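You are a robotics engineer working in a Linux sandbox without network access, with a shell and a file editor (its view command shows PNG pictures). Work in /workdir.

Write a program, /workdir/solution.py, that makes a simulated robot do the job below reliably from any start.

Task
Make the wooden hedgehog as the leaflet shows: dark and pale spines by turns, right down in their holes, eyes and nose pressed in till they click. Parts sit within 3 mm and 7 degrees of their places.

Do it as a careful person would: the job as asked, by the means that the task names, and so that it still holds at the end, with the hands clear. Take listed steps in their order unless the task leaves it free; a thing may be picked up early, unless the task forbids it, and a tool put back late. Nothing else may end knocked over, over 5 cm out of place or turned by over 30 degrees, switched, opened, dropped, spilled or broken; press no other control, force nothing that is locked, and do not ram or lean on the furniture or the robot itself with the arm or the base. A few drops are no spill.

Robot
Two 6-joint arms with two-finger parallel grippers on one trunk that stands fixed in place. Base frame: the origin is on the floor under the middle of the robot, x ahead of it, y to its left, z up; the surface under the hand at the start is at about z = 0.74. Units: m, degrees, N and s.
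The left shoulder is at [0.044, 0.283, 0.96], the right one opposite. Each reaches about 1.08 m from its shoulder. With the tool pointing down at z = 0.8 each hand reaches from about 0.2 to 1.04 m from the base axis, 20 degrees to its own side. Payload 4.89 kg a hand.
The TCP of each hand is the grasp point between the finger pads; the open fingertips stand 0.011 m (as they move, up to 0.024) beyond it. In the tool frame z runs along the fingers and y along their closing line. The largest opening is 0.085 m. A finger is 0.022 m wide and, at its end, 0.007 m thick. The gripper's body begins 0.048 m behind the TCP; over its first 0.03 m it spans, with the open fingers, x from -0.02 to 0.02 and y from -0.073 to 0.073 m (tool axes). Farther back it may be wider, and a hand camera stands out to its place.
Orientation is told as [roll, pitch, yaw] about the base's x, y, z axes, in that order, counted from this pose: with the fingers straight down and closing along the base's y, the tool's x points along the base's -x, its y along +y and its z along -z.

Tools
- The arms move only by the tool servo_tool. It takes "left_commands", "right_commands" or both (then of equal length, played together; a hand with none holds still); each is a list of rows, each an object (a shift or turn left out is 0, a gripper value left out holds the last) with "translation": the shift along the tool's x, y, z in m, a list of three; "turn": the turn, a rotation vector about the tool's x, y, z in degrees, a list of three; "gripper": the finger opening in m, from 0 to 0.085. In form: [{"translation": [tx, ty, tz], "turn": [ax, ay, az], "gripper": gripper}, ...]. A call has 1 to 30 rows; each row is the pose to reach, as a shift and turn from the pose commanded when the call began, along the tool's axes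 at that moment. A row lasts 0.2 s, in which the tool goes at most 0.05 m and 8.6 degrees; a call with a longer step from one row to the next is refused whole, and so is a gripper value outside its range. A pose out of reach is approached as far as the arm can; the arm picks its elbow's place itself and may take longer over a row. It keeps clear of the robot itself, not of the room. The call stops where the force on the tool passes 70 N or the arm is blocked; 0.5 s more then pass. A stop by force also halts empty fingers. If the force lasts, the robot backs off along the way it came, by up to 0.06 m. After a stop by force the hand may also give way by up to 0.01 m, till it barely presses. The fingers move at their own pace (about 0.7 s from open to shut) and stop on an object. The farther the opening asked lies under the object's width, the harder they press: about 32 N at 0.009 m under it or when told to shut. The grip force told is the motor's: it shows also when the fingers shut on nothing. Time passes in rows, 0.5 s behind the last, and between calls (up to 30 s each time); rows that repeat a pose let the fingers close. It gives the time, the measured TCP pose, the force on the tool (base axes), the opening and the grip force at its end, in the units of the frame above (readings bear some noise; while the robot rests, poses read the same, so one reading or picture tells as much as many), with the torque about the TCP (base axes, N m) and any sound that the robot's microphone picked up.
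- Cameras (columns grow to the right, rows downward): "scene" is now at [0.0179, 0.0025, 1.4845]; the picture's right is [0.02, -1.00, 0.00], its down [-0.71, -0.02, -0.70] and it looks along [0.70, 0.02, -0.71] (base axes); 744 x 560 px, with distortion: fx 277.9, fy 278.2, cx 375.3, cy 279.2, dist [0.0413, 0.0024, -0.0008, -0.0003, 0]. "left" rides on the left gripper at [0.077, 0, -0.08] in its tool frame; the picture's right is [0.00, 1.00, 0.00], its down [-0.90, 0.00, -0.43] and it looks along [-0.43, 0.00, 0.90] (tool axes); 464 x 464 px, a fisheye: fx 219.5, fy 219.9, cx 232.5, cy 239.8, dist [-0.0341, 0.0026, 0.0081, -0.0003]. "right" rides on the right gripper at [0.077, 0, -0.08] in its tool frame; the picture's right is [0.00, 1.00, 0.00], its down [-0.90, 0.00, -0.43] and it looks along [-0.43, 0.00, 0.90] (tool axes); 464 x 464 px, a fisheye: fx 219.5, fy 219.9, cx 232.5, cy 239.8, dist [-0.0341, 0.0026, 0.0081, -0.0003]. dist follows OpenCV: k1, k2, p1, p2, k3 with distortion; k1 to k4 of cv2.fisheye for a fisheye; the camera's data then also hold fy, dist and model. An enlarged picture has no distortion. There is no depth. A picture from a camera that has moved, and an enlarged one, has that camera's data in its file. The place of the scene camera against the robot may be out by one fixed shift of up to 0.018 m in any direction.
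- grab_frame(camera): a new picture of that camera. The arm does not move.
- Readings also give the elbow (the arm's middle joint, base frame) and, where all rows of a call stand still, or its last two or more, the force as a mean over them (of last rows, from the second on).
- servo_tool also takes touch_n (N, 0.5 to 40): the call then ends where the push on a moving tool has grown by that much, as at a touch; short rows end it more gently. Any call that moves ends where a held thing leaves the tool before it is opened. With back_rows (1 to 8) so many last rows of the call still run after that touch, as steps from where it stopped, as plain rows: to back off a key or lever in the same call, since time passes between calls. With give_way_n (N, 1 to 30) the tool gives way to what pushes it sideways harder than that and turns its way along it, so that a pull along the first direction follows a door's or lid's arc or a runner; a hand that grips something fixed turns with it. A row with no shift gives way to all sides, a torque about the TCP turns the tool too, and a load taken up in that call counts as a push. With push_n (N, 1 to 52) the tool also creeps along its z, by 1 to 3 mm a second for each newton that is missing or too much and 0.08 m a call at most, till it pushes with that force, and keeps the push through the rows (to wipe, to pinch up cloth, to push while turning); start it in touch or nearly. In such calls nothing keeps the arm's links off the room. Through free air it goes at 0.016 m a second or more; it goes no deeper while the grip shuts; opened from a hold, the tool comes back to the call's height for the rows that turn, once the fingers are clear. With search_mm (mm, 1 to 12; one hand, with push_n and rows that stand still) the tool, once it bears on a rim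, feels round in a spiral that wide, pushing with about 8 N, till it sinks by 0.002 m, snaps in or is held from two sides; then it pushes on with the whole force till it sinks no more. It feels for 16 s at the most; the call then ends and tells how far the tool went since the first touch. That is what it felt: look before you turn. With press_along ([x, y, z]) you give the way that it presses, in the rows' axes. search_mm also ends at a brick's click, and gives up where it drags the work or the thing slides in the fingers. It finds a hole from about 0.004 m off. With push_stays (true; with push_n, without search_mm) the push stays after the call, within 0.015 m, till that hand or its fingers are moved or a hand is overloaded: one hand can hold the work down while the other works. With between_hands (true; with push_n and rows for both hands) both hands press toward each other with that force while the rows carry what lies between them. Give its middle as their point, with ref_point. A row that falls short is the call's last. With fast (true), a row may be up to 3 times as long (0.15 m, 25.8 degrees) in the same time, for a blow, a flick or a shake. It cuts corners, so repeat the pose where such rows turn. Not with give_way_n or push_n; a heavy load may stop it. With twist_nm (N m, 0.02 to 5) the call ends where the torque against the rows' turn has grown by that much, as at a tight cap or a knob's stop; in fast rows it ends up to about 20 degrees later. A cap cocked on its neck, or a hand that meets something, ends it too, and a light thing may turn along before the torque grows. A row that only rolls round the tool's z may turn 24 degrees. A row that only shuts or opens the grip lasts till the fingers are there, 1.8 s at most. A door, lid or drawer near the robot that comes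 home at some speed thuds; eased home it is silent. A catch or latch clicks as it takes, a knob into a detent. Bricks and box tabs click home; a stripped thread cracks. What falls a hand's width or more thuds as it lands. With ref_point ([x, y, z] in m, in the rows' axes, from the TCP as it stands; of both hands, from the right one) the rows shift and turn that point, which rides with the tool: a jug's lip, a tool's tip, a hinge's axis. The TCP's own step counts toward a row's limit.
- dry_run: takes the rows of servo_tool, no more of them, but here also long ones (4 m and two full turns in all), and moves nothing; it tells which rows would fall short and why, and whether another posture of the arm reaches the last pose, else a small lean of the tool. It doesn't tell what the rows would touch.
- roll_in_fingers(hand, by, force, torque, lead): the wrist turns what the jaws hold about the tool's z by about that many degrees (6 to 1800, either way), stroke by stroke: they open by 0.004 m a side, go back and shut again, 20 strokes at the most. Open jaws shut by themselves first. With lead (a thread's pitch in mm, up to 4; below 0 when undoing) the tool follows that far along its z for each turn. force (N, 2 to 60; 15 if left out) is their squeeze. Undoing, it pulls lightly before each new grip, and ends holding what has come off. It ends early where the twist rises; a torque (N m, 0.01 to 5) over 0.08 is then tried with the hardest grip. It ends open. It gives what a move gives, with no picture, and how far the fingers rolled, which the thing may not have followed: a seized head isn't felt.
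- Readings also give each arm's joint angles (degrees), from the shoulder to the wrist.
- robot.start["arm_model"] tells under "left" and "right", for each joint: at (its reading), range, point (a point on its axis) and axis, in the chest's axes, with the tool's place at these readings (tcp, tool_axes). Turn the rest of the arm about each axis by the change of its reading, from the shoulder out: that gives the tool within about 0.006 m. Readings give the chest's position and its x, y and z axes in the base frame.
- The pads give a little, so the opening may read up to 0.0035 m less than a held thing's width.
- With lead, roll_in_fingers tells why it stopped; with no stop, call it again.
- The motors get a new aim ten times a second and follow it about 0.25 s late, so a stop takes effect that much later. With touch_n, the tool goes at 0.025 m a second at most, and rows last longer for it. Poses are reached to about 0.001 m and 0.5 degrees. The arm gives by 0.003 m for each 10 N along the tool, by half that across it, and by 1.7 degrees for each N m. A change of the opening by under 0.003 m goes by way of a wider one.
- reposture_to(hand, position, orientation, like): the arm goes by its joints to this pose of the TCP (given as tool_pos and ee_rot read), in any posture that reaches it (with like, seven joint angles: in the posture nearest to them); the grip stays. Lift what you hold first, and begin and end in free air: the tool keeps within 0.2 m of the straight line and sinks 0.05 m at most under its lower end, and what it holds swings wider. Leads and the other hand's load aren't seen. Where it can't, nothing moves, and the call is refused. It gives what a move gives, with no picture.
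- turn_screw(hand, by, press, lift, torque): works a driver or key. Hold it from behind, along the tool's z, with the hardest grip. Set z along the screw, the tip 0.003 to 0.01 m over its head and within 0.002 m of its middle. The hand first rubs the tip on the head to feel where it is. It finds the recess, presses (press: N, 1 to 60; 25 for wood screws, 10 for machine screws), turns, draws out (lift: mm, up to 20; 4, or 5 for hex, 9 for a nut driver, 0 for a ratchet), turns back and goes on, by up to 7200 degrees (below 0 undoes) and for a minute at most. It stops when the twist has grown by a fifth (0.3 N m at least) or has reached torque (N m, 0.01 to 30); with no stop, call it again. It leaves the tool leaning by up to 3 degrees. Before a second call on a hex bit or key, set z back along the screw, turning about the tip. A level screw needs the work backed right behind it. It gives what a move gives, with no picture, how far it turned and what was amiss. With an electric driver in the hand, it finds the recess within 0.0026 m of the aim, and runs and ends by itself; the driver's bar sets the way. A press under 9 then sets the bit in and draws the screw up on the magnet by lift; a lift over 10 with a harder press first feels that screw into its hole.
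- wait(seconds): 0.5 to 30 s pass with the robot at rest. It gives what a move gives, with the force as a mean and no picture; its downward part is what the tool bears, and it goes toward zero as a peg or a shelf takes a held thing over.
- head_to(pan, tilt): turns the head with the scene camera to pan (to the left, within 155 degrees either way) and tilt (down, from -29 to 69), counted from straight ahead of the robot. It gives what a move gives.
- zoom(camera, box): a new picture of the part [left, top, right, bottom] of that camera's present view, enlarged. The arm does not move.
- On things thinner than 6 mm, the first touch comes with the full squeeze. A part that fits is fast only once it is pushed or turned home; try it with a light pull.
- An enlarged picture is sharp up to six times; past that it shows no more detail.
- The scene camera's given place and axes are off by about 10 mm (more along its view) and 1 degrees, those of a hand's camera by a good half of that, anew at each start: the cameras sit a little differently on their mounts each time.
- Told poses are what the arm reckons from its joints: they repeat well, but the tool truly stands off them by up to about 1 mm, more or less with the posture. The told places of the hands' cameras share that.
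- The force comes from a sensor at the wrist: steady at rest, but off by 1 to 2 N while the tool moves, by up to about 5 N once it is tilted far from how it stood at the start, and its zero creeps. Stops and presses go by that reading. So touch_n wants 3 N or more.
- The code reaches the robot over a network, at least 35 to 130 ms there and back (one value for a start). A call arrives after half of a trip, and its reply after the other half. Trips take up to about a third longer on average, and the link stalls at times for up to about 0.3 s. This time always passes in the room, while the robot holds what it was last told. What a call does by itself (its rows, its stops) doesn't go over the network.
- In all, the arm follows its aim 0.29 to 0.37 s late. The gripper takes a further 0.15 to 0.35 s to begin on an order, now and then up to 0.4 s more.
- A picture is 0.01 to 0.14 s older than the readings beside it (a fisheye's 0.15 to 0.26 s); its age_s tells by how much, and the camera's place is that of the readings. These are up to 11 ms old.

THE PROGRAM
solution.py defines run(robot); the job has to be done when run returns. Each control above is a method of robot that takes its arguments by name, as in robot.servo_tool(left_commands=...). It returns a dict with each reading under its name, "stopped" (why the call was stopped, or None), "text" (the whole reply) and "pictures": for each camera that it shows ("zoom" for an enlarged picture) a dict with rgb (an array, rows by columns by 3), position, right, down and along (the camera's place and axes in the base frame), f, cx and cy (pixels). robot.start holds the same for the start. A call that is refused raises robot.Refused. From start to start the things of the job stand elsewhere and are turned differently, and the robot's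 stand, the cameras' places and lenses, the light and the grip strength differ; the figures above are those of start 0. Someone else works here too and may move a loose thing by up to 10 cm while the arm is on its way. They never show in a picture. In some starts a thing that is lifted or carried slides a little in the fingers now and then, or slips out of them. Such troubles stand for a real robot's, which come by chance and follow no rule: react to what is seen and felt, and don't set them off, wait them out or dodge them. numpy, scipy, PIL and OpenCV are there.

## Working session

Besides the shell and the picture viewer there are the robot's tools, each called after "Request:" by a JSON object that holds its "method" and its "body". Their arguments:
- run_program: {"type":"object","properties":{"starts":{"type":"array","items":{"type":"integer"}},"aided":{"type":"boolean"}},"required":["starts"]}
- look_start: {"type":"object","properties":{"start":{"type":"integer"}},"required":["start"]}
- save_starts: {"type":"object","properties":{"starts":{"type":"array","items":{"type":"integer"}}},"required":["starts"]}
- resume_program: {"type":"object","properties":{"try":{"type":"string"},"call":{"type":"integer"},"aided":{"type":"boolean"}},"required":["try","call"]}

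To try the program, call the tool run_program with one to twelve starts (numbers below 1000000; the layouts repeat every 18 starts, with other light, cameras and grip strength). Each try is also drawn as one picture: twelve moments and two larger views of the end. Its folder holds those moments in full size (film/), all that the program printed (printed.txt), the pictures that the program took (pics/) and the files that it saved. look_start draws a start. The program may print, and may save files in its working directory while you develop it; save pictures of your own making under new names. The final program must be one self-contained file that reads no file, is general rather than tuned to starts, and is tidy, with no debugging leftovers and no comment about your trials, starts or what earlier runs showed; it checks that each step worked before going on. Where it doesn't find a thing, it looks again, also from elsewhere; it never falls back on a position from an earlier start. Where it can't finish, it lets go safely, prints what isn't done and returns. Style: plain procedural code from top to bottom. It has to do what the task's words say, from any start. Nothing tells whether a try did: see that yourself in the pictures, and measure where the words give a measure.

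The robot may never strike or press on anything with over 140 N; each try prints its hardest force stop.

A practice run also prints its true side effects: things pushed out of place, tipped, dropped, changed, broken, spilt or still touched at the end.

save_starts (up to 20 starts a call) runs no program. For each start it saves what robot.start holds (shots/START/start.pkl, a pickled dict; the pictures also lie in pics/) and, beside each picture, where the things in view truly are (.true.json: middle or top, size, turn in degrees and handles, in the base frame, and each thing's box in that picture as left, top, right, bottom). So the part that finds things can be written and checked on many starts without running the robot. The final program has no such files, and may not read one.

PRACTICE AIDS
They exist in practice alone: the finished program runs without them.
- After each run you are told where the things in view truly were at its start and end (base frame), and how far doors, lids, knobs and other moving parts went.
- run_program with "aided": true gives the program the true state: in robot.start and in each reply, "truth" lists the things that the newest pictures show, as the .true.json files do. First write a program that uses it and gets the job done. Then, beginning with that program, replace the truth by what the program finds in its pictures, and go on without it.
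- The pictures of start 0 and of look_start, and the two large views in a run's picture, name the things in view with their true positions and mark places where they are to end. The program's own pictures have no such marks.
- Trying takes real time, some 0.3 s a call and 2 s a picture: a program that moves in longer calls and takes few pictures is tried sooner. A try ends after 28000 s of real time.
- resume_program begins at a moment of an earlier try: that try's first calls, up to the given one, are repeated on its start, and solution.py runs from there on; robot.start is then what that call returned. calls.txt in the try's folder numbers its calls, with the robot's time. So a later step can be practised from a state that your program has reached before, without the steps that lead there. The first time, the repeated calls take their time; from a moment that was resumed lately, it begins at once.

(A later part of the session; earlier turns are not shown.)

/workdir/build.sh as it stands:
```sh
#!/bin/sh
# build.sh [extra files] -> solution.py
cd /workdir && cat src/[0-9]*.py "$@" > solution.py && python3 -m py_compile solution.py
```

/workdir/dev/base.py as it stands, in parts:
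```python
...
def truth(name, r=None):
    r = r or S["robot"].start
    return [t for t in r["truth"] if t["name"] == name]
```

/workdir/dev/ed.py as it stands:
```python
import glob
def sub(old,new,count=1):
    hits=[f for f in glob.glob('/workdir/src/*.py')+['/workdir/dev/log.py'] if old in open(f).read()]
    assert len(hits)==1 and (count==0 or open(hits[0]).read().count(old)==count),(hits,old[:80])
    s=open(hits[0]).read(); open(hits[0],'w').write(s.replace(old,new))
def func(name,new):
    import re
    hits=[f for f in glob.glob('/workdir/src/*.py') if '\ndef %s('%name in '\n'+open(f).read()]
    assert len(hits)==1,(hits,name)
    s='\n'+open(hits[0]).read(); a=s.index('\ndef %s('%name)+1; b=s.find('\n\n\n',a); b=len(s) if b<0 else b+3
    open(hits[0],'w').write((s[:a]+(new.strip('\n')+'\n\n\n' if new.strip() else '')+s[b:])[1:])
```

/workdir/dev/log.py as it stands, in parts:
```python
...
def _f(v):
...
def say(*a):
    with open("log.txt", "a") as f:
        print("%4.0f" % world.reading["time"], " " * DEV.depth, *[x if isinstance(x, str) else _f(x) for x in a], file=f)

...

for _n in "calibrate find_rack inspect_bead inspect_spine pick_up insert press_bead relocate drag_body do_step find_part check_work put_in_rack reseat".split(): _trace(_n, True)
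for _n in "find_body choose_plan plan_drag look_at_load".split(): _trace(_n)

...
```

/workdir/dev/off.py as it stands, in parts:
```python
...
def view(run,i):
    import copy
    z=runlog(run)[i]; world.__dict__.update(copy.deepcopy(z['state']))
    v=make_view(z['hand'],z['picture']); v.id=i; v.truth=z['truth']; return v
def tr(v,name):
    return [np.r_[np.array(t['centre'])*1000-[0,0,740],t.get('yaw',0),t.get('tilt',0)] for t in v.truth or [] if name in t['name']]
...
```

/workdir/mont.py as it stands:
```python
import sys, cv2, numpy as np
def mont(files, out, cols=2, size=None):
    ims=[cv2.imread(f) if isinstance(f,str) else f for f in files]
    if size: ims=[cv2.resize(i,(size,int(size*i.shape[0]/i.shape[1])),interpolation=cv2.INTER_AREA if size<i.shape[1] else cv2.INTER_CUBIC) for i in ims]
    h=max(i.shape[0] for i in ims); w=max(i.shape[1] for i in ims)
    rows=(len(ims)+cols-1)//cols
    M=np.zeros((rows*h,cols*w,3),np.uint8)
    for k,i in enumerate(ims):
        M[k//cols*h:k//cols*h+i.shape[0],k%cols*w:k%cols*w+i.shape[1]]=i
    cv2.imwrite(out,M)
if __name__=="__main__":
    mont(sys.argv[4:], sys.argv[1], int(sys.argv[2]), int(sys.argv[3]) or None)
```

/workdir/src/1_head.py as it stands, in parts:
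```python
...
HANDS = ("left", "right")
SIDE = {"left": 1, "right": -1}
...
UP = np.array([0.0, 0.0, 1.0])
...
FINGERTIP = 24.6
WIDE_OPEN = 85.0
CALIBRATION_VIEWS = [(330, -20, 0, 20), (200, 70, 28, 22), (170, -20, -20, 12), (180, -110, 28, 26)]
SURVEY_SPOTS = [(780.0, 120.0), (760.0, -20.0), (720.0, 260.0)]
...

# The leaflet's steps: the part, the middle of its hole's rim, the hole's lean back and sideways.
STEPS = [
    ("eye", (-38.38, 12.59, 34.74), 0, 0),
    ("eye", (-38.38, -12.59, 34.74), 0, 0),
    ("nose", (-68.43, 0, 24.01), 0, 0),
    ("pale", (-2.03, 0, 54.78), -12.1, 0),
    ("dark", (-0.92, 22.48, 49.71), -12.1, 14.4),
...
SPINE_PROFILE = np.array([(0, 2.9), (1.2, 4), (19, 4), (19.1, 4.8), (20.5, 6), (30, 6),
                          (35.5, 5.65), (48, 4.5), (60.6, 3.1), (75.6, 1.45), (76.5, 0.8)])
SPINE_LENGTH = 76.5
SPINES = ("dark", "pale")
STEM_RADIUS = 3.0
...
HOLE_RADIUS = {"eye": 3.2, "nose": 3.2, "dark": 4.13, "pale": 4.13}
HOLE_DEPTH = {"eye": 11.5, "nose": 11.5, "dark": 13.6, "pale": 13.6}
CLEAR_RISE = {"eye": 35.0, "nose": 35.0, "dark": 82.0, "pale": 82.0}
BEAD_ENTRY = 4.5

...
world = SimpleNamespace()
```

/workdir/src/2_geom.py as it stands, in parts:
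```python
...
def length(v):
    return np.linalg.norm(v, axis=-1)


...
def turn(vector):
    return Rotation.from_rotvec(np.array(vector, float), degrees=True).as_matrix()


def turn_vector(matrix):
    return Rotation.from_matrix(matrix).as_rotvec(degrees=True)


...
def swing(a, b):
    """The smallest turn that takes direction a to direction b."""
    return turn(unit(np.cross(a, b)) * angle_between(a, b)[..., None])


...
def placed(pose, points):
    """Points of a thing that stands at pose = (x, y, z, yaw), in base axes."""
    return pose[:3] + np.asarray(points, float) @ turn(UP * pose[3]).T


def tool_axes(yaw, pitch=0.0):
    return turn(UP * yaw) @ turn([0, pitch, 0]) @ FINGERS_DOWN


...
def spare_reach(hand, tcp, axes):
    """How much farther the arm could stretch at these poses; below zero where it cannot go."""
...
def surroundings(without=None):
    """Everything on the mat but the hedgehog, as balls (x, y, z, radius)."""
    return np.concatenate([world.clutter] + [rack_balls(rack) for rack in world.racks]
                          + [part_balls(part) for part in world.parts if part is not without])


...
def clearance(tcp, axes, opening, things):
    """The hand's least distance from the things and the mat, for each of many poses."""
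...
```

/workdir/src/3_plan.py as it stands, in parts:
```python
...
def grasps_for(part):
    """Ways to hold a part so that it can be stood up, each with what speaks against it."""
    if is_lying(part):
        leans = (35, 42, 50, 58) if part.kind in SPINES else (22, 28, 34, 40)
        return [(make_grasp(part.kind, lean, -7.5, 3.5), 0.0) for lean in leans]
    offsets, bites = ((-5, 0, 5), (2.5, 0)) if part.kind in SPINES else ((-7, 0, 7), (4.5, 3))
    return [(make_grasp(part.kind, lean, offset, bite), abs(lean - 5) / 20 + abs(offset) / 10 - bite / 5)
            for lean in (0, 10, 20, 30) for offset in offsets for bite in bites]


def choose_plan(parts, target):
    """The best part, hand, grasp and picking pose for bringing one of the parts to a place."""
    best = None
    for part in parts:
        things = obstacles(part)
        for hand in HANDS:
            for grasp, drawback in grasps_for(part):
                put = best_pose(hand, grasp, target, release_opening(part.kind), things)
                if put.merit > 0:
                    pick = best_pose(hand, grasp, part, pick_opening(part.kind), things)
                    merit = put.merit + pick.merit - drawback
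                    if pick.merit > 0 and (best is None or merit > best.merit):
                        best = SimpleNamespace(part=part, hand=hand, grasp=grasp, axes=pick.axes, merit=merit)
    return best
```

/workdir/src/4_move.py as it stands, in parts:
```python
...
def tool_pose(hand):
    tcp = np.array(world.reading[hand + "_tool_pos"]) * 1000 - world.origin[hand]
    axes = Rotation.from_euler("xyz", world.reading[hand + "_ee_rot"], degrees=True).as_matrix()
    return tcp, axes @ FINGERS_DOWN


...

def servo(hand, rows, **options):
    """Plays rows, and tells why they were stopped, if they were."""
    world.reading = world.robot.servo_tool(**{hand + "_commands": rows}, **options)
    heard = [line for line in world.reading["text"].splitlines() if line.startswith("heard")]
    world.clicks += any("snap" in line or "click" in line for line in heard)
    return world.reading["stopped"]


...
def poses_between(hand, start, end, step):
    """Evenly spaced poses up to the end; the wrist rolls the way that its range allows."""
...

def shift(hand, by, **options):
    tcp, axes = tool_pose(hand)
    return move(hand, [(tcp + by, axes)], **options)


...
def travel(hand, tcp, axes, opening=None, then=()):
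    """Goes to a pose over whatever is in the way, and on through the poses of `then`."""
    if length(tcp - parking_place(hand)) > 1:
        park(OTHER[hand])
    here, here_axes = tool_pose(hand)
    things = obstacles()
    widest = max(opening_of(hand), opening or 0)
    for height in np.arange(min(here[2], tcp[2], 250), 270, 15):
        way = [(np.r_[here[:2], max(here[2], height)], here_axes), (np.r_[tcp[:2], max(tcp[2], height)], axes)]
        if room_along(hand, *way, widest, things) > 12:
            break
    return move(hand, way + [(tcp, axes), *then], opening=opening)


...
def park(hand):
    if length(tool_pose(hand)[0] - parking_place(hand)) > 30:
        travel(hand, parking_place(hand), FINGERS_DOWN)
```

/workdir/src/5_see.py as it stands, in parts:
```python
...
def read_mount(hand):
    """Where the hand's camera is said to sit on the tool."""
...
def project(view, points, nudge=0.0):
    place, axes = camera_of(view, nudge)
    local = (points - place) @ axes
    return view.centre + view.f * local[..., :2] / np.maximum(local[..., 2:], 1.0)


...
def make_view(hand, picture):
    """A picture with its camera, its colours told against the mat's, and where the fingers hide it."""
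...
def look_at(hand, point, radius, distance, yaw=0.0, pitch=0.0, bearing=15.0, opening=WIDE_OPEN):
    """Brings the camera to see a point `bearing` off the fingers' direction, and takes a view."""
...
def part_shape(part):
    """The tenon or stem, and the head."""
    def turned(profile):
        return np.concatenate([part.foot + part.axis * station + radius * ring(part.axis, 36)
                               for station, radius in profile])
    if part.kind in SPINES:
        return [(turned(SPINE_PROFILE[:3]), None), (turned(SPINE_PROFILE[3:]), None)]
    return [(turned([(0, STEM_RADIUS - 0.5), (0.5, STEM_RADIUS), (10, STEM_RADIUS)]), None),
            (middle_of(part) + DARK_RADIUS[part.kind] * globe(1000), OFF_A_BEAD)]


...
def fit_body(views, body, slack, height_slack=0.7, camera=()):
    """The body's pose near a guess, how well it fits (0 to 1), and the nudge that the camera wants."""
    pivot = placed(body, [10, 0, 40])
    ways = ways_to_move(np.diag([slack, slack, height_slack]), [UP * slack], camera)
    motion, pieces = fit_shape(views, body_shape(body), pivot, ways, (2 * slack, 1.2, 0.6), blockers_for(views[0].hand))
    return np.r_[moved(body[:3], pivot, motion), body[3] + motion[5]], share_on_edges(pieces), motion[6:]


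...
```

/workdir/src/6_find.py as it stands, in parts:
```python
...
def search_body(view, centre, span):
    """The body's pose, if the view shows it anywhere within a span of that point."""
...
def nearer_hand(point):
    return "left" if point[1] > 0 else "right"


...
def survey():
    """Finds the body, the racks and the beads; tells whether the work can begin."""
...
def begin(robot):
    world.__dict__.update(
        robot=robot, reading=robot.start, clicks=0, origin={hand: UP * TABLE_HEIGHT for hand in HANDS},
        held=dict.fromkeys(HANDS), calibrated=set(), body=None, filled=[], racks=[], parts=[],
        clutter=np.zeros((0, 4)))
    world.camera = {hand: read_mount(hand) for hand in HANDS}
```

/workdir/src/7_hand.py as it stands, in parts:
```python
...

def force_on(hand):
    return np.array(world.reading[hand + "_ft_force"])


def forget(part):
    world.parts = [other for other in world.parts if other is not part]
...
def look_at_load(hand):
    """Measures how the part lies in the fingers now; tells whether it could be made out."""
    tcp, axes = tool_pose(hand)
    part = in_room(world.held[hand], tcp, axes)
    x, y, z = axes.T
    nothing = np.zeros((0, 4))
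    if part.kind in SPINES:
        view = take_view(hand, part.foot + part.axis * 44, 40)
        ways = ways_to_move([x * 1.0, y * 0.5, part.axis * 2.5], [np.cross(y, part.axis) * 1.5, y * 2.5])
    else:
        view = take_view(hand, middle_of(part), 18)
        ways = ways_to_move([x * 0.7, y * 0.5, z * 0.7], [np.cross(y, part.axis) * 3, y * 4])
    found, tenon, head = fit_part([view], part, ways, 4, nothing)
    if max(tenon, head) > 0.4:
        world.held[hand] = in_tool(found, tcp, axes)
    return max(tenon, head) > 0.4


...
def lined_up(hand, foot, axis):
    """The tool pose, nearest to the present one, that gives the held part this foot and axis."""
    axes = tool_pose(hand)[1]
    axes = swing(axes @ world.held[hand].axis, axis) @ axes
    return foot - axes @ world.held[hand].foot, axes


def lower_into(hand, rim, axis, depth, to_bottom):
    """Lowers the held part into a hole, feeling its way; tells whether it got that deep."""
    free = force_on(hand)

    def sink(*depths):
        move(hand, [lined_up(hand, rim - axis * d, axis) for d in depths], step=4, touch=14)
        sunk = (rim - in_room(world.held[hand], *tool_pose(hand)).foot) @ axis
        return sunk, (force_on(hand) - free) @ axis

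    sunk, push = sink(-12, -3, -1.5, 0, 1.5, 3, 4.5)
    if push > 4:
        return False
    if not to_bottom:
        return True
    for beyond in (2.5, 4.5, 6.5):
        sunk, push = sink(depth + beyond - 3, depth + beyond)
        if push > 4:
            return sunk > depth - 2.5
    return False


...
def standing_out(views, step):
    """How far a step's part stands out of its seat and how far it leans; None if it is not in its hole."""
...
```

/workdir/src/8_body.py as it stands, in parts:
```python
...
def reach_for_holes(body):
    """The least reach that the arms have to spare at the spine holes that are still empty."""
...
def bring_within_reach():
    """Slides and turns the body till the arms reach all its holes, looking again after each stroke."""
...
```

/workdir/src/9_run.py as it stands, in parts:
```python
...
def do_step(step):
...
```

```bash
cd /workdir && cat > /tmp/a.py <<'E'
exec(open('/workdir/dev/off.py').read())
v=view('013',0)
P=pickle.load(open('runs/013_start4/probe.pkl','rb'))
rows=[]
for z in P:
    world.reading=z['a']; ta,Ra=tool_pose('left')
    world.reading=z['b']; tb,Rb=tool_pose('left')
    v=make_view('left',z['p'])
    b,q,_=fit_body([v],world.body,3,3) if not rows else fit_body([v],b0,1,0.01)
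    if not rows: b0=b; R0=Ra; A0=v.axes
    rows.append(np.r_[ta,tb,v.place,b[:2],turn_vector(Ra@R0.T),turn_vector(v.axes@A0.T),q])
X=np.array(rows)
def det(x):
    k=np.arange(len(x)); return x-np.polynomial.polynomial.polyval(k,np.polynomial.polynomial.polyfit(k,x,2)).T
for s in (slice(0,20),slice(20,30)):
    D=det(X[s]); print(D[:8]); print('std',D.std(0)); print('cam-tool',(D[:,6:9]-D[:,:3]).std(0))
print(P[0]['p']['position'],P[0]['p']['right'],P[0]['a']['left_tool_pos'],P[0]['a']['left_ee_rot'])
E
python3 /tmp/a.py
```

```text
Traceback (most recent call last):
  File "/tmp/a.py", line 7, in <module>
    world.reading=z['b']; tb,Rb=tool_pose('left')
                                ~~~~~~~~~^^^^^^^^
  File "/workdir/src/4_move.py", line 4, in tool_pose
    tcp = np.array(world.reading[hand + "_tool_pos"]) * 1000 - world.origin[hand]
                   ~~~~~~~~~~~~~^^^^^^^^^^^^^^^^^^^^
KeyError: 'left_tool_pos'
```

```bash
cd /workdir && sed -i "s/world.reading=z\['b'\]; tb,Rb=tool_pose('left')/tb=ta/" /tmp/a.py && python3 /tmp/a.py
```

```text
[[-0.05  0.09  0.26 -0.05  0.09  0.26  0.03  0.03  0.22 -0.01  0.04  0.    0.    0.   -0.    0.01  0.    0.  ]
 [ 0.06  0.06 -0.09  0.06  0.06 -0.09  0.04  0.08 -0.05  0.03  0.07  0.    0.    0.   -0.    0.01 -0.   -0.  ]
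 [-0.02  0.02  0.06 -0.02  0.02  0.06 -0.05 -0.06 -0.   -0.04 -0.05  0.    0.    0.   -0.   -0.    0.   -0.  ]
 [ 0.01 -0.02  0.01  0.01 -0.02  0.01 -0.02  0.    0.05 -0.04  0.    0.    0.    0.   -0.   -0.   -0.   -0.  ]
 [ 0.05 -0.05  0.18  0.05 -0.05  0.18  0.01 -0.03  0.2   0.   -0.02  0.    0.    0.    0.   -0.   -0.    0.  ]
 [ 0.   -0.08 -0.45  0.   -0.08 -0.45 -0.04 -0.06 -0.44 -0.   -0.07  0.    0.    0.   -0.   -0.01 -0.01  0.  ]
 [ 0.06 -0.11 -0.28  0.06 -0.11 -0.28  0.01 -0.08 -0.37  0.03 -0.1   0.    0.    0.   -0.   -0.01 -0.    0.  ]
 [ 0.03 -0.14 -0.2   0.03 -0.14 -0.2   0.08 -0.   -0.2   0.04  0.    0.    0.    0.    0.    0.    0.    0.  ]]
std [0.21 0.08 0.2  0.21 0.08 0.2  0.18 0.05 0.2  0.04 0.05 0.   0.   0.   0.   0.01 0.   0.  ]
cam-tool [0.05 0.08 0.05]
[[ 0.03 -0.02 -0.07  0.03 -0.02 -0.07  0.01  0.03 -0.08  0.01  0.04  0.    0.   -0.   -0.   -0.    0.   -0.  ]
 [-0.05  0.01  0.02 -0.05  0.01  0.02  0.03  0.    0.05  0.01  0.   -0.01 -0.    0.    0.    0.   -0.   -0.  ]
 [-0.01  0.11  0.05 -0.01  0.11  0.05 -0.05 -0.02  0.12 -0.   -0.04 -0.01 -0.    0.    0.    0.   -0.    0.  ]
 [ 0.02 -0.1   0.1   0.02 -0.1   0.1  -0.02 -0.02  0.01 -0.06 -0.04 -0.02 -0.    0.    0.    0.   -0.   -0.  ]
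 [ 0.06 -0.04  0.17  0.06 -0.04  0.17  0.01 -0.02  0.12 -0.02 -0.01  0.07  0.   -0.   -0.    0.   -0.    0.  ]
 [-0.    0.   -0.42 -0.    0.   -0.42  0.04 -0.01 -0.44 -0.   -0.01 -0.04 -0.    0.   -0.   -0.   -0.    0.  ]
 [-0.06  0.03  0.02 -0.06  0.03  0.02 -0.02  0.01  0.02  0.07  0.02  0.06  0.   -0.    0.   -0.    0.   -0.  ]
 [-0.01  0.03  0.28 -0.01  0.03  0.28  0.02  0.04  0.31  0.02  0.05 -0.05 -0.    0.    0.   -0.    0.   -0.01]]
std [0.03 0.05 0.19 0.03 0.05 0.19 0.03 0.04 0.18 0.03 0.05 0.04 0.   0.   0.   0.   0.   0.  ]
cam-tool [0.05 0.06 0.08]
[0.67 0.01 0.95] [ 0.  1. -0.] [0.7507, 0.0092, 0.8697] [0.0, 0.0, 0.0]
```

```bash
cd /workdir && cat >> /tmp/a.py <<'E'
print(X[:,[0,1,2,6,7,8,9,10,11,12,13]])
print(P[3]['a']['text'])
E
python3 /tmp/a.py | tail -52; head -5 runs/013_start4/calls.txt | cut -c1-300
```

```text
[0.67 0.01 0.95] [ 0.  1. -0.] [0.7507, 0.0092, 0.8697] [0.0, 0.0, 0.0]
[[750.7    9.2  129.7  673.1    9.5  949.5  714.92  14.28   0.     0.     0.  ]
 [750.9    9.2  129.4  673.2    9.6  949.3  714.94  14.36   0.     0.     0.  ]
 [750.9    9.2  129.6  673.2    9.5  949.4  714.86  14.28   0.     0.     0.  ]
 [751.     9.2  129.6  673.3    9.6  949.5  714.85  14.37   0.     0.     0.  ]
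 [751.1    9.2  129.8  673.4    9.6  949.7  714.88  14.38   0.     0.     0.  ]
 [751.1    9.2  129.2  673.4    9.6  949.1  714.87  14.36   0.     0.     0.  ]
 [751.2    9.2  129.4  673.5    9.6  949.2  714.9   14.36   0.     0.     0.  ]
 [751.2    9.2  129.5  673.6    9.7  949.4  714.9   14.48   0.     0.     0.  ]
 [751.2    9.2  129.8  673.6    9.8  949.8  714.89  14.59   0.     0.     0.  ]
 [751.2    9.5  129.8  673.6    9.7  949.7  714.85  14.5    0.     0.     0.  ]
 [751.3    9.5  129.9  673.7    9.7  949.9  714.91  14.51   0.     0.     0.  ]
 [750.8    9.5  129.8  673.2    9.8  949.7  714.85  14.58   0.     0.     0.  ]
 [750.9    9.5  129.6  673.3    9.8  949.5  714.83  14.59   0.     0.     0.  ]
 [751.     9.5  129.7  673.5    9.7  949.6  714.93  14.48   0.     0.     0.  ]
 [751.1    9.5  129.9  673.5    9.7  949.8  714.84  14.48   0.     0.     0.  ]
 [751.2    9.5  129.8  673.6    9.7  949.7  714.86  14.53   0.     0.     0.  ]
 [751.3    9.5  130.   673.7    9.7  949.9  714.89  14.52   0.     0.     0.  ]
 [751.4    9.5  129.4  673.7    9.7  949.3  714.89  14.54   0.     0.     0.  ]
 [750.4    9.4  129.3  672.9    9.6  949.3  715.06  14.49   0.     0.     0.  ]
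 [750.5    9.4  129.4  673.     9.5  949.4  715.01  14.35   0.     0.     0.  ]
 [750.8    9.8  129.3  673.5   10.4  949.6  715.14  14.8   -0.2    0.1    0.  ]
 [750.8    9.7  129.5  673.6   10.4  949.8  715.13  14.8   -0.2    0.1    0.  ]
 [750.9    9.7  129.6  673.6   10.4  949.9  715.11  14.78  -0.2    0.1    0.  ]
 [751.     9.4  129.7  673.7   10.4  949.8  715.05  14.79  -0.2    0.1    0.  ]
 [751.1    9.4  129.8  673.8   10.4  949.9  715.08  14.82  -0.1    0.1    0.  ]
 [751.1    9.4  129.2  673.9   10.4  949.3  715.1   14.81  -0.2    0.1    0.  ]
 [751.1    9.4  129.6  673.9   10.4  949.7  715.17  14.83  -0.1    0.1    0.  ]
 [751.2    9.4  129.8  674.    10.4  949.9  715.13  14.83  -0.2    0.1    0.  ]
 [751.3    9.4  129.2  674.    10.4  949.4  715.1   14.84  -0.2    0.1    0.  ]
 [751.3    9.4  129.4  674.1   10.2  949.3  715.1   14.6   -0.1    0.1    0.  ]]
time: 10.9
left_tool_pos: [0.751, 0.0092, 0.8696]
left_ee_rot: [0.0, 0.0, 0.0]
left_ft_force: [-0.4, -0.2, -0.2]
left_wrist_torque: [0.02, -0.05, 0.0]
left_grip_width: 0.0851
left_grasp_force: 0.0
left_joint angles: [21.1, 49.1, 0.0, 59.7, 108.9, 90.0, 21.2]
left_elbow: [0.357, 0.298, 1.2379]
right_tool_pos: [0.5596, -0.3798, 1.0096]
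right_ee_rot: [0.0, 0.0, 0.0]
right_ft_force: [-0.1, 0.0, 0.0]
right_wrist_torque: [-0.01, 0.0, 0.0]
right_grip_width: 0.0851
right_grasp_force: 0.0
right_joint angles: [-10.9, 1.9, 0.0, 107.9, 109.9, 90.0, -10.9]
right_elbow: [0.0749, -0.4161, 1.3852]
left joints allow a turn about the tool's z of: [190.0, -150.0]
chest position: [0.0, -0.0, 0.96]
chest axes: [[1.0, 0.0, 0.0], [0.0, 1.0, 0.0], [0.0, 0.0, 1.0]]
head pan, tilt: [1.4, 45.2]
1 2.3 s servo_tool
2 5.4 s servo_tool
3 5.5 s zoom
4 6.8 s servo_tool
5 6.9 s zoom
```

```bash
cd /workdir && python3 - <<'E'
exec(open('/workdir/dev/ed.py').read())
func('move','''
def aimed_pose(hand):
    """The pose that the arm was last told: rows count from it, not from where the tool is."""
    tcp, axes = world.aim[hand]
    return tcp - world.origin[hand], axes


def note_aim(hand, tcp, axes, doubt):
    """Notes the arm's aim, drawn toward the measured pose as far as it is in doubt (0 to 1)."""
    place, true_axes = tool_pose(hand)
    world.aim[hand] = (tcp + (place - tcp) * doubt + world.origin[hand],
                       turn(turn_vector(true_axes @ axes.T) * doubt) @ axes)


def move(hand, stops, step=40.0, opening=None, touch=None):
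    """Goes through poses (tcp, axes), and tells why it was stopped, if it was."""
    path = [aimed_pose(hand)]
    for stop in stops:
        path += poses_between(hand, path[-1], stop, step)
    path = path[1:] + ([] if touch else path[-1:])
    options = {"touch_n": touch} if touch else {}
    fingers = {} if opening is None else {"gripper": opening / 1000}
    while path:
        tcp, axes = aimed_pose(hand)
        leg, path = path[:30], path[30:]
        stopped = servo(hand, [{"translation": ((place - tcp) @ axes / 1000).tolist(),
                                "turn": turn_vector(axes.T @ aim).tolist(), **fingers} for place, aim in leg], **options)
        if not stopped and length(tool_pose(hand)[0] - leg[-1][0]) > (15 if touch else 3):
            stopped = "the arm fell short"
        note_aim(hand, *leg[-1], 1 if stopped else 0)
        if stopped:
            return stopped
    return None
''')
sub('''def shift(hand, by, **options):
    tcp, axes = tool_pose(hand)''','''def shift(hand, by, **options):
    tcp, axes = aimed_pose(hand)''')
sub('''    world.camera = {hand: read_mount(hand) for hand in HANDS}''','''    world.camera = {hand: read_mount(hand) for hand in HANDS}
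    for hand in HANDS:
        note_aim(hand, *tool_pose(hand), 1)''')
sub('held=dict.fromkeys(HANDS),','aim={}, held=dict.fromkeys(HANDS),')
E
cat > /tmp/r1.py <<'E'


def run(robot):
    begin(robot)
    h="left"; rng=np.random.default_rng(1); out=[]
    park("right")
    def err():
        q,Q=tool_pose(h); p,R=aimed_pose(h)
        return _f((q+Q[:,2]*50-p-R[:,2]*50)@R)+"%.1f"%length(turn_vector(R.T@Q))
    for k in range(10):
        R=turn([*rng.normal(0,12,2),0])@tool_axes(rng.uniform(-60,30)); p=np.array([720,30+150*(k%2),200])+rng.normal(0,20,3); a=-R[:,2]; row=[]
        move(h,[(p+a*70,R)]); row.append(err()); move(h,[(p+a*19,R)],step=20); row.append(err())
        R=turn(rng.normal(0,1.5,3))@R; p=p+rng.normal(0,1,3)
        move(h,[(p+a*12,R),(p+a*3,R),(p+a*1.5,R),(p,R)],step=4,touch=14); row.append(err())
        move(h,[(p-a*3,R)],step=4,touch=14); row.append(err())
        move(h,[(p-a*3,R)],step=4); row.append(err())
        move(h,[(p-a*13,R)],step=4,touch=14); row.append(err())
        say(*row)
    r=servo(h,[{"translation":[-0.04*k,0,0]} for k in range(1,12)]); say(world.reading["text"].replace("\n"," | ")[:1500])
    servo(h,[{}]); say(*tool_pose(h))
    servo(h,[{"translation":[0.02,0,0]}]); say(*tool_pose(h))
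E
./build.sh /tmp/r1.py dev/log.py
```

```text
(no output)
```

Request:
{"method": "run_program", "body": {"starts": [4], "aided": true}}

```text
start 4: the program ran to its end; ended at 101 s after 64 calls; force stops 0; side effects: none; picture: runs/014_start4/film.png
truly, at the start (base frame, m): hedgehog body middle [0.722, 0.009, 0.77], turned 173.0 degrees; walnut spine middle [0.74, 0.195, 0.782], turned -90.0 degrees; maple spine middle [0.74, -0.175, 0.782], turned -90.0 degrees; walnut spine middle [0.74, 0.155, 0.782], turned -90.0 degrees; maple spine middle [0.74, -0.215, 0.782], turned -90.0 degrees; walnut spine middle [0.782, 0.195, 0.782], turned -90.0 degrees; maple spine middle [0.782, -0.175, 0.782], turned -90.0 degrees; walnut spine middle [0.782, 0.155, 0.782], turned -90.0 degrees; maple spine middle [0.782, -0.215, 0.782], turned -90.0 degrees; walnut spine middle [0.824, 0.195, 0.782], turned -90.0 degrees; maple spine middle [0.824, -0.175, 0.782], turned -90.0 degrees; walnut spine middle [0.824, 0.155, 0.782], turned -90.0 degrees; maple spine middle [0.824, -0.215, 0.782], turned -90.0 degrees; glass eye middle [0.614, 0.242, 0.75], turned -117.0 degrees; glass eye middle [0.648, 0.147, 0.75], turned 165.0 degrees; glass nose middle [0.647, -0.138, 0.752], turned 144.0 degrees
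truly, at the end (base frame, m): hedgehog body middle [0.722, 0.009, 0.77], turned 173.0 degrees; walnut spine middle [0.74, 0.195, 0.782], turned -90.0 degrees; maple spine middle [0.74, -0.175, 0.782], turned -90.0 degrees; walnut spine middle [0.74, 0.155, 0.782], turned -90.0 degrees; maple spine middle [0.74, -0.215, 0.782], turned -90.0 degrees; walnut spine middle [0.782, 0.195, 0.782], turned -90.0 degrees; maple spine middle [0.782, -0.175, 0.782], turned -90.0 degrees; walnut spine middle [0.782, 0.155, 0.782], turned -90.0 degrees; maple spine middle [0.782, -0.215, 0.782], turned -90.0 degrees; walnut spine middle [0.824, 0.195, 0.782], turned -90.0 degrees; maple spine middle [0.824, -0.175, 0.782], turned -90.0 degrees; walnut spine middle [0.824, 0.155, 0.782], turned -90.0 degrees; maple spine middle [0.824, -0.215, 0.782], turned -90.0 degrees; glass eye middle [0.614, 0.242, 0.75], turned -117.0 degrees; glass eye middle [0.648, 0.147, 0.75], turned 165.0 degrees; glass nose middle [0.647, -0.138, 0.752], turned 144.0 degrees
END filled 0 views 0 robot 101s real 84s
```

```bash
cd /workdir && grep -v " move " runs/014_start4/log.txt
```

```text
  12  [-0.3 -0.6 0.4]0.1 [0.3 -0.1 -0.3]0.2 [-0.7 -0.1 -1.0]0.2 [0.2 0.2 -0.6]0.2 [0.2 0.1 -0.5]0.2 [-0.6 -0.0 -0.3]0.2
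  20  [-0.3 -0.0 -0.2]0.3 [-0.3 -0.2 -0.3]0.2 [0.2 -0.1 -0.3]0.2 [0.5 -0.7 0.0]0.2 [0.5 -0.5 0.0]0.2 [0.1 0.0 -0.3]0.2
  30  [0.2 -0.7 -0.3]0.2 [0.2 -0.7 -0.7]0.2 [-0.2 -0.2 0.3]0.3 [-0.2 0.4 -0.2]0.3 [-0.2 0.5 -0.3]0.3 [0.0 -0.4 0.1]0.3
  39  [-0.0 -0.1 0.2]0.3 [-0.3 -0.5 -0.2]0.3 [-0.2 -0.0 -0.0]0.3 [-0.2 0.4 -0.1]0.3 [-0.1 0.4 0.0]0.3 [0.2 0.2 -0.3]0.3
  50  [0.6 0.6 -0.2]0.3 [-0.4 0.4 -0.0]0.3 [0.3 0.1 -0.3]0.1 [-0.4 -0.3 -0.4]0.1 [-0.3 -0.2 -0.5]0.1 [0.3 -0.3 -0.8]0.1
  58  [0.1 -0.5 -0.1]0.2 [-0.2 -0.2 0.1]0.1 [-0.4 -0.7 -0.4]0.1 [-0.5 -0.5 -0.2]0.1 [-0.5 -0.5 -0.3]0.1 [0.1 -0.2 0.1]0.1
  68  [0.1 -0.3 -0.1]0.2 [-0.6 -0.0 0.0]0.2 [0.3 0.2 -0.4]0.2 [-0.5 0.0 -0.4]0.2 [-0.5 -0.0 -0.5]0.2 [0.2 0.7 -0.1]0.2
  77  [-0.1 0.3 -0.3]0.1 [-0.1 -0.1 -0.1]0.1 [-0.3 -0.1 -0.5]0.5 [-0.4 0.4 -0.1]0.5 [-0.3 0.3 -0.3]0.5 [-0.3 0.6 0.4]0.5
  87  [0.0 0.3 -0.2]0.3 [-0.7 -0.4 0.2]0.3 [-0.3 0.1 -0.2]0.1 [-0.4 0.2 -0.1]0.1 [-0.4 0.1 -0.2]0.1 [-0.6 -0.6 0.1]0.1
  97  [0.1 0.8 0.2]0.2 [0.2 0.4 -0.2]0.3 [0.2 0.8 -0.1]0.2 [0.3 0.6 0.2]0.2 [0.1 0.7 -0.0]0.1 [-0.2 0.4 -0.1]0.2
  99  time: 98.9 | left_tool_pos: [0.8403, 0.028, 0.8896] | left_ee_rot: [14.0, 15.8, -52.4] | left_ft_force: [-0.7, -0.2, 0.0] | left_wrist_torque: [0.0, -0.06, -0.02] | left_grip_width: 0.0851 | left_grasp_force: 0.0 | left_joint angles: [23.3, 77.6, 0.0, 1.2, 71.9, 109.9, -29.9] | left_elbow: [0.4378, 0.249, 1.0509] | left hand out of reach, approached as far as the arm can: row 6 (row 6: joint 3 at its end (1 is at the shoulder); short by 0.041 m and 0.0 degrees) | right_tool_pos: [0.5596, -0.3802, 1.0098] | right_ee_rot: [0.0, 0.0, 0.0] | right_ft_force: [0.3, 0.1, -0.4] | right_wrist_torque: [-0.01, 0.04, -0.01] | right_grip_width: 0.0851 | right_grasp_force: 0.1 | right_joint angles: [-10.9, 1.9, 0.0, 107.9, 109.8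, 90.0, -10.9] | right_elbow: [0.0749, -0.4161, 1.3852] | left joints allow a turn about the tool's z of: [140.0, -200.0] | chest position: [-0.0001, 0.0001, 0.96] | chest axes: [[1.0, -0.0001, 0.0001], [0.0001, 1.0, -0.0001], [-0.0001, 0.0001, 1.0]] | head pan, tilt: [1.4, 45.2]
 100  [840.1 28.0 150.5] R[14.1 15.8 -52.4]
 101  [828.1 43.4 156.1] R[14.0 15.8 -52.4]
 101  cams [0.0 0.0 0.0 0.0 0.0 0.0] [0.0 0.0 0.0 0.0 0.0 0.0] [0.0 0.0 740.0] [0.0 0.0 740.0]
```

```bash
cd /workdir && cat > /tmp/a.py <<'E'
exec(open('/workdir/dev/off.py').read())
ims=[]
for i in (25,26,28,31,34,40,41,43,48,53,58,66,104):
    v=view('011_start4',i)
    o=[]
    for st in range(3):
        if st in world.filled:
            r=standing_out([v],st); o.append(None if r is None else round(r[0]+world.body[2],1))
    print(i,tr(v,'eye'),tr(v,'nose'),o)
print(v.truth[-1]); print(v.truth[0])
E
python3 /tmp/a.py; ls start0/pics; python3 -c "
import json;d=json.load(open('/workdir/shots/0/pics/000_left.true.json'));print(str(d)[:1500])"
```

```text
25 [array([ 759.,   -8.,   39., -146.,    0.]), array([648., 147.,  10., 165.,   0.])] [array([ 647., -138.,   12.,  144.,    0.])] [np.float64(5.3)]
26 [array([ 759.,   -8.,   39., -146.,    0.]), array([648., 147.,  10., 165.,   0.])] [array([ 647., -138.,   12.,  144.,    0.])] [np.float64(4.7)]
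28 [array([ 759.,   -9.,   37., -146.,    0.]), array([ 760.,   17.,   76., -165.,    4.])] [array([ 647., -138.,   12.,  144.,    0.])] [np.float64(-0.6)]
31 [array([ 759.,   -9.,   37., -146.,    0.]), array([ 762.,   16.,   39., -163.,    0.])] [array([ 647., -138.,   12.,  144.,    0.])] [np.float64(4.3), np.float64(5.8)]
34 [array([ 759.,   -9.,   37., -146.,    0.]), array([ 762.,   16.,   37., -163.,    0.])] [array([793.,  -1.,  67., 164.,   1.])] [np.float64(-2.3), None]
40 [array([ 759.,   -9.,   37., -146.,    0.]), array([ 762.,   16.,   37., -164.,    0.])] [array([790.,   0.,  30., 161.,   0.])] [np.float64(2.8), np.float64(2.6), np.float64(4.0)]
41 [array([ 759.,   -9.,   37., -146.,    0.]), array([ 762.,   16.,   37., -164.,    0.])] [array([790.,   0.,  30., 161.,   0.])] [np.float64(4.4), np.float64(4.3), np.float64(5.2)]
43 [array([ 759.,   -9.,   37., -146.,    0.]), array([ 762.,   16.,   37., -164.,    0.])] [array([790.,   0.,  29., 161.,   0.])] [np.float64(-2.2), None, np.float64(0.6)]
48 [array([ 759.,   -9.,   37., -146.,    0.]), array([ 762.,   16.,   37., -164.,    0.])] [array([790.,   0.,  29., 161.,   0.])] [np.float64(3.9), np.float64(3.9), np.float64(3.6)]
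53 [array([ 758.,   -9.,   37., -146.,    0.]), array([ 762.,   16.,   37., -164.,    0.])] [array([790.,  -1.,  29., 160.,   0.])] [np.float64(0.8), np.float64(-2.7), None]
58 [array([ 758.,   -9.,   37., -146.,    0.]), array([ 762.,   16.,   37., -164.,    0.])] [array([790.,  -1.,  29., 160.,   0.])] [None, None, None]
66 [array([ 758.,   -9.,   37., -146.,    0.]), array([ 761.,   16.,   37., -164.,    0.])] [array([789.,  -1.,  29., 160.,   0.])] [None, None, np.float64(3.2)]
104 [array([ 759.,   -9.,   37., -146.,    0.]), array([ 762.,   16.,   37., -164.,    0.])] [array([790.,  -1.,  29., 160.,   0.])] [np.float64(-2.2), np.float64(-1.9), np.float64(-1.7)]
{'name': 'glass nose', 'centre': [0.79, -0.001, 0.769], 'size': [0.016, 0.016, 0.025], 'yaw': 160.0, 'tilt': 0, 'foot_top_z': [0.757, 0.782]}
{'name': 'hedgehog body', 'centre': [0.722, 0.009, 0.77], 'size': [0.163, 0.098, 0.06], 'yaw': 172.0, 'tilt': 0, 'foot_top_z': [0.74, 0.8]}
000_left.json
000_left.png
000_right.json
000_right.png
000_scene.json
000_scene.png
{'time_s': 0.0, 'things': [{'name': 'hedgehog body', 'centre': [0.754, -0.083, 0.77], 'size': [0.163, 0.098, 0.06], 'yaw': 164.0, 'tilt': 0, 'foot_top_z': [0.74, 0.8], 'box': [73, 214, 115, 282]}, {'name': 'walnut spine', 'centre': [0.74, 0.195, 0.782], 'size': [0.012, 0.012, 0.076], 'yaw': -90.0, 'tilt': 0, 'foot_top_z': [0.744, 0.82], 'box': [214, 244, 221, 265]}, {'name': 'maple spine', 'centre': [0.74, -0.175, 0.782], 'size': [0.012, 0.012, 0.076], 'yaw': -90.0, 'tilt': 0, 'foot_top_z': [0.744, 0.82], 'box': [47, 244, 65, 261]}, {'name': 'walnut spine', 'centre': [0.74, 0.155, 0.782], 'size': [0.012, 0.012, 0.076], 'yaw': -90.0, 'tilt': 0, 'foot_top_z': [0.744, 0.82], 'box': [190, 244, 199, 265]}, {'name': 'maple spine', 'centre': [0.74, -0.215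, 0.782], 'size': [0.012, 0.012, 0.076], 'yaw': -90.0, 'tilt': 0, 'foot_top_z': [0.744, 0.82], 'box': [37, 244, 55, 260]}, {'name': 'walnut spine', 'centre': [0.782, 0.195, 0.782], 'size': [0.012, 0.012, 0.076], 'yaw': -90.0, 'tilt': 0, 'foot_top_z': [0.744, 0.82], 'box': [215, 264, 222, 286]}, {'name': 'maple spine', 'centre': [0.782, -0.175, 0.782], 'size': [0.012, 0.012, 0.076], 'yaw': -90.0, 'tilt': 0, 'foot_top_z': [0.744, 0.82], 'box': [53, 258, 71, 277]}, {'name': 'walnut spine', 'centre': [0.782, 0.155, 0.782], 'size': [0.012, 0.012, 0.076], 'yaw': -90.0, 'tilt': 0, 'foot_top_z': [0.744, 0.82], 'box': [192, 264, 201, 286]}, {'name': 'maple spine', 'centre': [0.782, -0.215, 0.782], 'size': [0.012, 0.012, 0.076], 'yaw': -90.0,
```

```bash
cd /workdir && python3 - <<'E'
exec(open('/workdir/dev/ed.py').read())
sub('"eye": 11.5, "nose": 11.5, "dark": 13.6, "pale": 13.6','"eye": 7.7, "nose": 7.2, "dark": 13.8, "pale": 13.8')
sub('BEAD_ENTRY = 4.5','BEAD_ENTRY = 4.0')
sub('''# The leaflet's steps:''','''CROWN = np.array([22.0, 0.0, 59.3])

# The leaflet's steps:''')
func('aimed_pose','''
def aimed_pose(hand):
    """The pose that the arm was last told: rows count from it, not from where the tool is."""
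    return world.aim[hand].tcp - world.origin[hand], world.aim[hand].axes
''')
func('note_aim','''
def note_aim(hand, tcp, axes, doubt):
    """Notes the arm's aim, drawn toward the measured pose as far as it is in doubt (0 to 1)."""
    place, true_axes = tool_pose(hand)
    aim = world.aim[hand]
    aim.tcp = tcp + (place - tcp) * doubt + world.origin[hand]
    aim.axes = turn(turn_vector(true_axes @ axes.T) * doubt) @ axes
    if doubt:
        aim.doubt = max(doubt / (1 + doubt), 0.1)
''')
sub('''        note_aim(hand, *leg[-1], 1 if stopped else 0)''','''        note_aim(hand, *leg[-1], 1 if stopped else 0 if touch else world.aim[hand].doubt)''')
sub('aim={}, held','aim={hand: SimpleNamespace() for hand in HANDS}, held')
sub('''    here, here_axes = tool_pose(hand)''','''    here, here_axes = aimed_pose(hand)''')
sub('''    axes = tool_pose(hand)[1]
    axes = swing(''','''    axes = aimed_pose(hand)[1]
    axes = swing(''')
sub('''    tcp, axes = tool_pose(hand)
    move(hand, [(tcp + out * rise, axes) for rise in (3, 9''','''    tcp, axes = aimed_pose(hand)
    move(hand, [(tcp + out * rise, axes) for rise in (3, 9''')
sub('''    tcp, axes = tool_pose(hand)
    move(hand, [(tcp + out * rise, axes) for rise in (4, 12''','''    tcp, axes = aimed_pose(hand)
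    move(hand, [(tcp + out * rise, axes) for rise in (4, 12''')
sub('''        return [(turned(SPINE_PROFILE[:3]), None), (turned(SPINE_PROFILE[3:]), None)]''','''        outline = SPINE_PROFILE - [0, EDGE_SHADE]
        return [(turned(outline[:3]), None), (turned(outline[3:]), None)]''')
sub('''SPINE_LENGTH = 76.5''','''SPINE_LENGTH = 76.5
EDGE_SHADE = 0.1  # a round part's edge shows this much within its true outline''')
sub('[np.cross(y, part.axis) * 1.5, y * 2.5])','[np.cross(y, part.axis) * 2.5, y * 2.5])')
sub('((-7, 0, 7), (4.5, 3))','((-6, 0, 6), (4, 3))')
sub('abs(offset) / 10 - bite / 5)','abs(offset) / 10 + (bite < bites[0]))')
func('calibrate','''
def feel_crown(hand):
    """How much higher than thought the body's top is, by a touch of the shut fingers."""
    tcp = placed(world.body, CROWN) + UP * FINGERTIP
    axes = max((tool_axes(yaw) for yaw in (-45, 0, 45)), key=lambda a: clearance(tcp[None], a[None], 0, surroundings())[0])
    if spare_reach(hand, tcp + 15 * UP, axes) < 5 or travel(hand, tcp + 15 * UP, axes, opening=0):
        return 0.0
    free = force_on(hand)[2]
    for depth in (2, 3.5, 5):
        move(hand, [(tcp - depth * UP, axes)], step=2, touch=8)
        push = force_on(hand)[2] - free
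        if push > 2:
            break
    excess = tool_pose(hand)[0][2] - tcp[2] + push * PAD_GIVE
    shift(hand, 25 * UP)
    return excess if push > 2 and abs(excess) < 3 else 0.0


def calibrate(hand):
    """Finds how the hand's camera truly sits, and the mat's height, from views of the body."""
    views, seen = [], []
    for distance, yaw, pitch, bearing in CALIBRATION_VIEWS:
        views.append(look_at(hand, placed(world.body, [5, 0, 45]), 100, distance, yaw * SIDE[hand], pitch, bearing))
        body = search_body(views[-1], world.body, 54)
        if body is None:
            return False
        seen.append(project(views[-1], placed(body, [rim for _, rim, _, _ in STEPS])))

    def misfit(unknown):
        rims = placed(unknown[:4], [rim for _, rim, _, _ in STEPS])
        gaps = [(project(view, rims, unknown[4:]) - pixels).ravel() for view, pixels in zip(views, seen)]
        return np.concatenate(gaps + [unknown[4:] / [10, 10, 10, 1, 1, 1]])

    def adopt(body, nudge):
        world.camera[hand].error = world.camera[hand].error + nudge
        world.origin[hand] = world.origin[hand] + UP * body[2]
        world.body = body * [1, 1, 0, 1]

    solved = least_squares(misfit, np.r_[world.body, np.zeros(6)])
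    if solved.fun.std() > 2.5:
        return False
    adopt(solved.x[:4], solved.x[4:])
    slack = np.diag([3, 3, 3, 0.5, 0.5, 0.5])
    body, quality, nudge = fit_body(views, world.body, 1, 3, slack)
    adopt(body, nudge)
    world.origin[hand] = world.origin[hand] + UP * feel_crown(hand)
    body, quality, nudge = fit_body(views, world.body, 1, 0.01, slack)
    adopt(body, nudge)
    return quality > 0.7
''')
sub('WIDE_OPEN = 85.0','WIDE_OPEN = 85.0\nPAD_GIVE = 0.1  # mm for each newton on the fingertips')
func('force_on','')
sub('''def servo(hand''','''def force_on(hand):
    return np.array(world.reading[hand + "_ft_force"])


def servo(hand''')
sub('''    sunk, push = sink(-12, -3, -1.5, 0, 1.5, 3, 4.5)
    if push > 4:
        return False''','''    sunk, push = sink(-12, -3, -1.5, 0, 1.5, 3, BEAD_ENTRY)
    if push > (3.5 if to_bottom else 2.5):
        return False''')
sub('''                    merit = put.merit + pick.merit - drawback''','''                    merit = put.merit + pick.merit - drawback + 0.7 * (hand == nearer_hand(part.foot))''')
sub('"find_body choose_plan','"feel_crown find_body choose_plan')
E
cat > /tmp/r1.py <<'E'


def run(robot):
    begin(robot)
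    if not survey():
        return
    for step in range(3):
        if not do_step(step):
            return
    say("reach", reach_for_holes(world.body))
    bring_within_reach()
    say("reach", reach_for_holes(world.body))
E
./build.sh /tmp/r1.py dev/log.py
```

```text
(no output)
```

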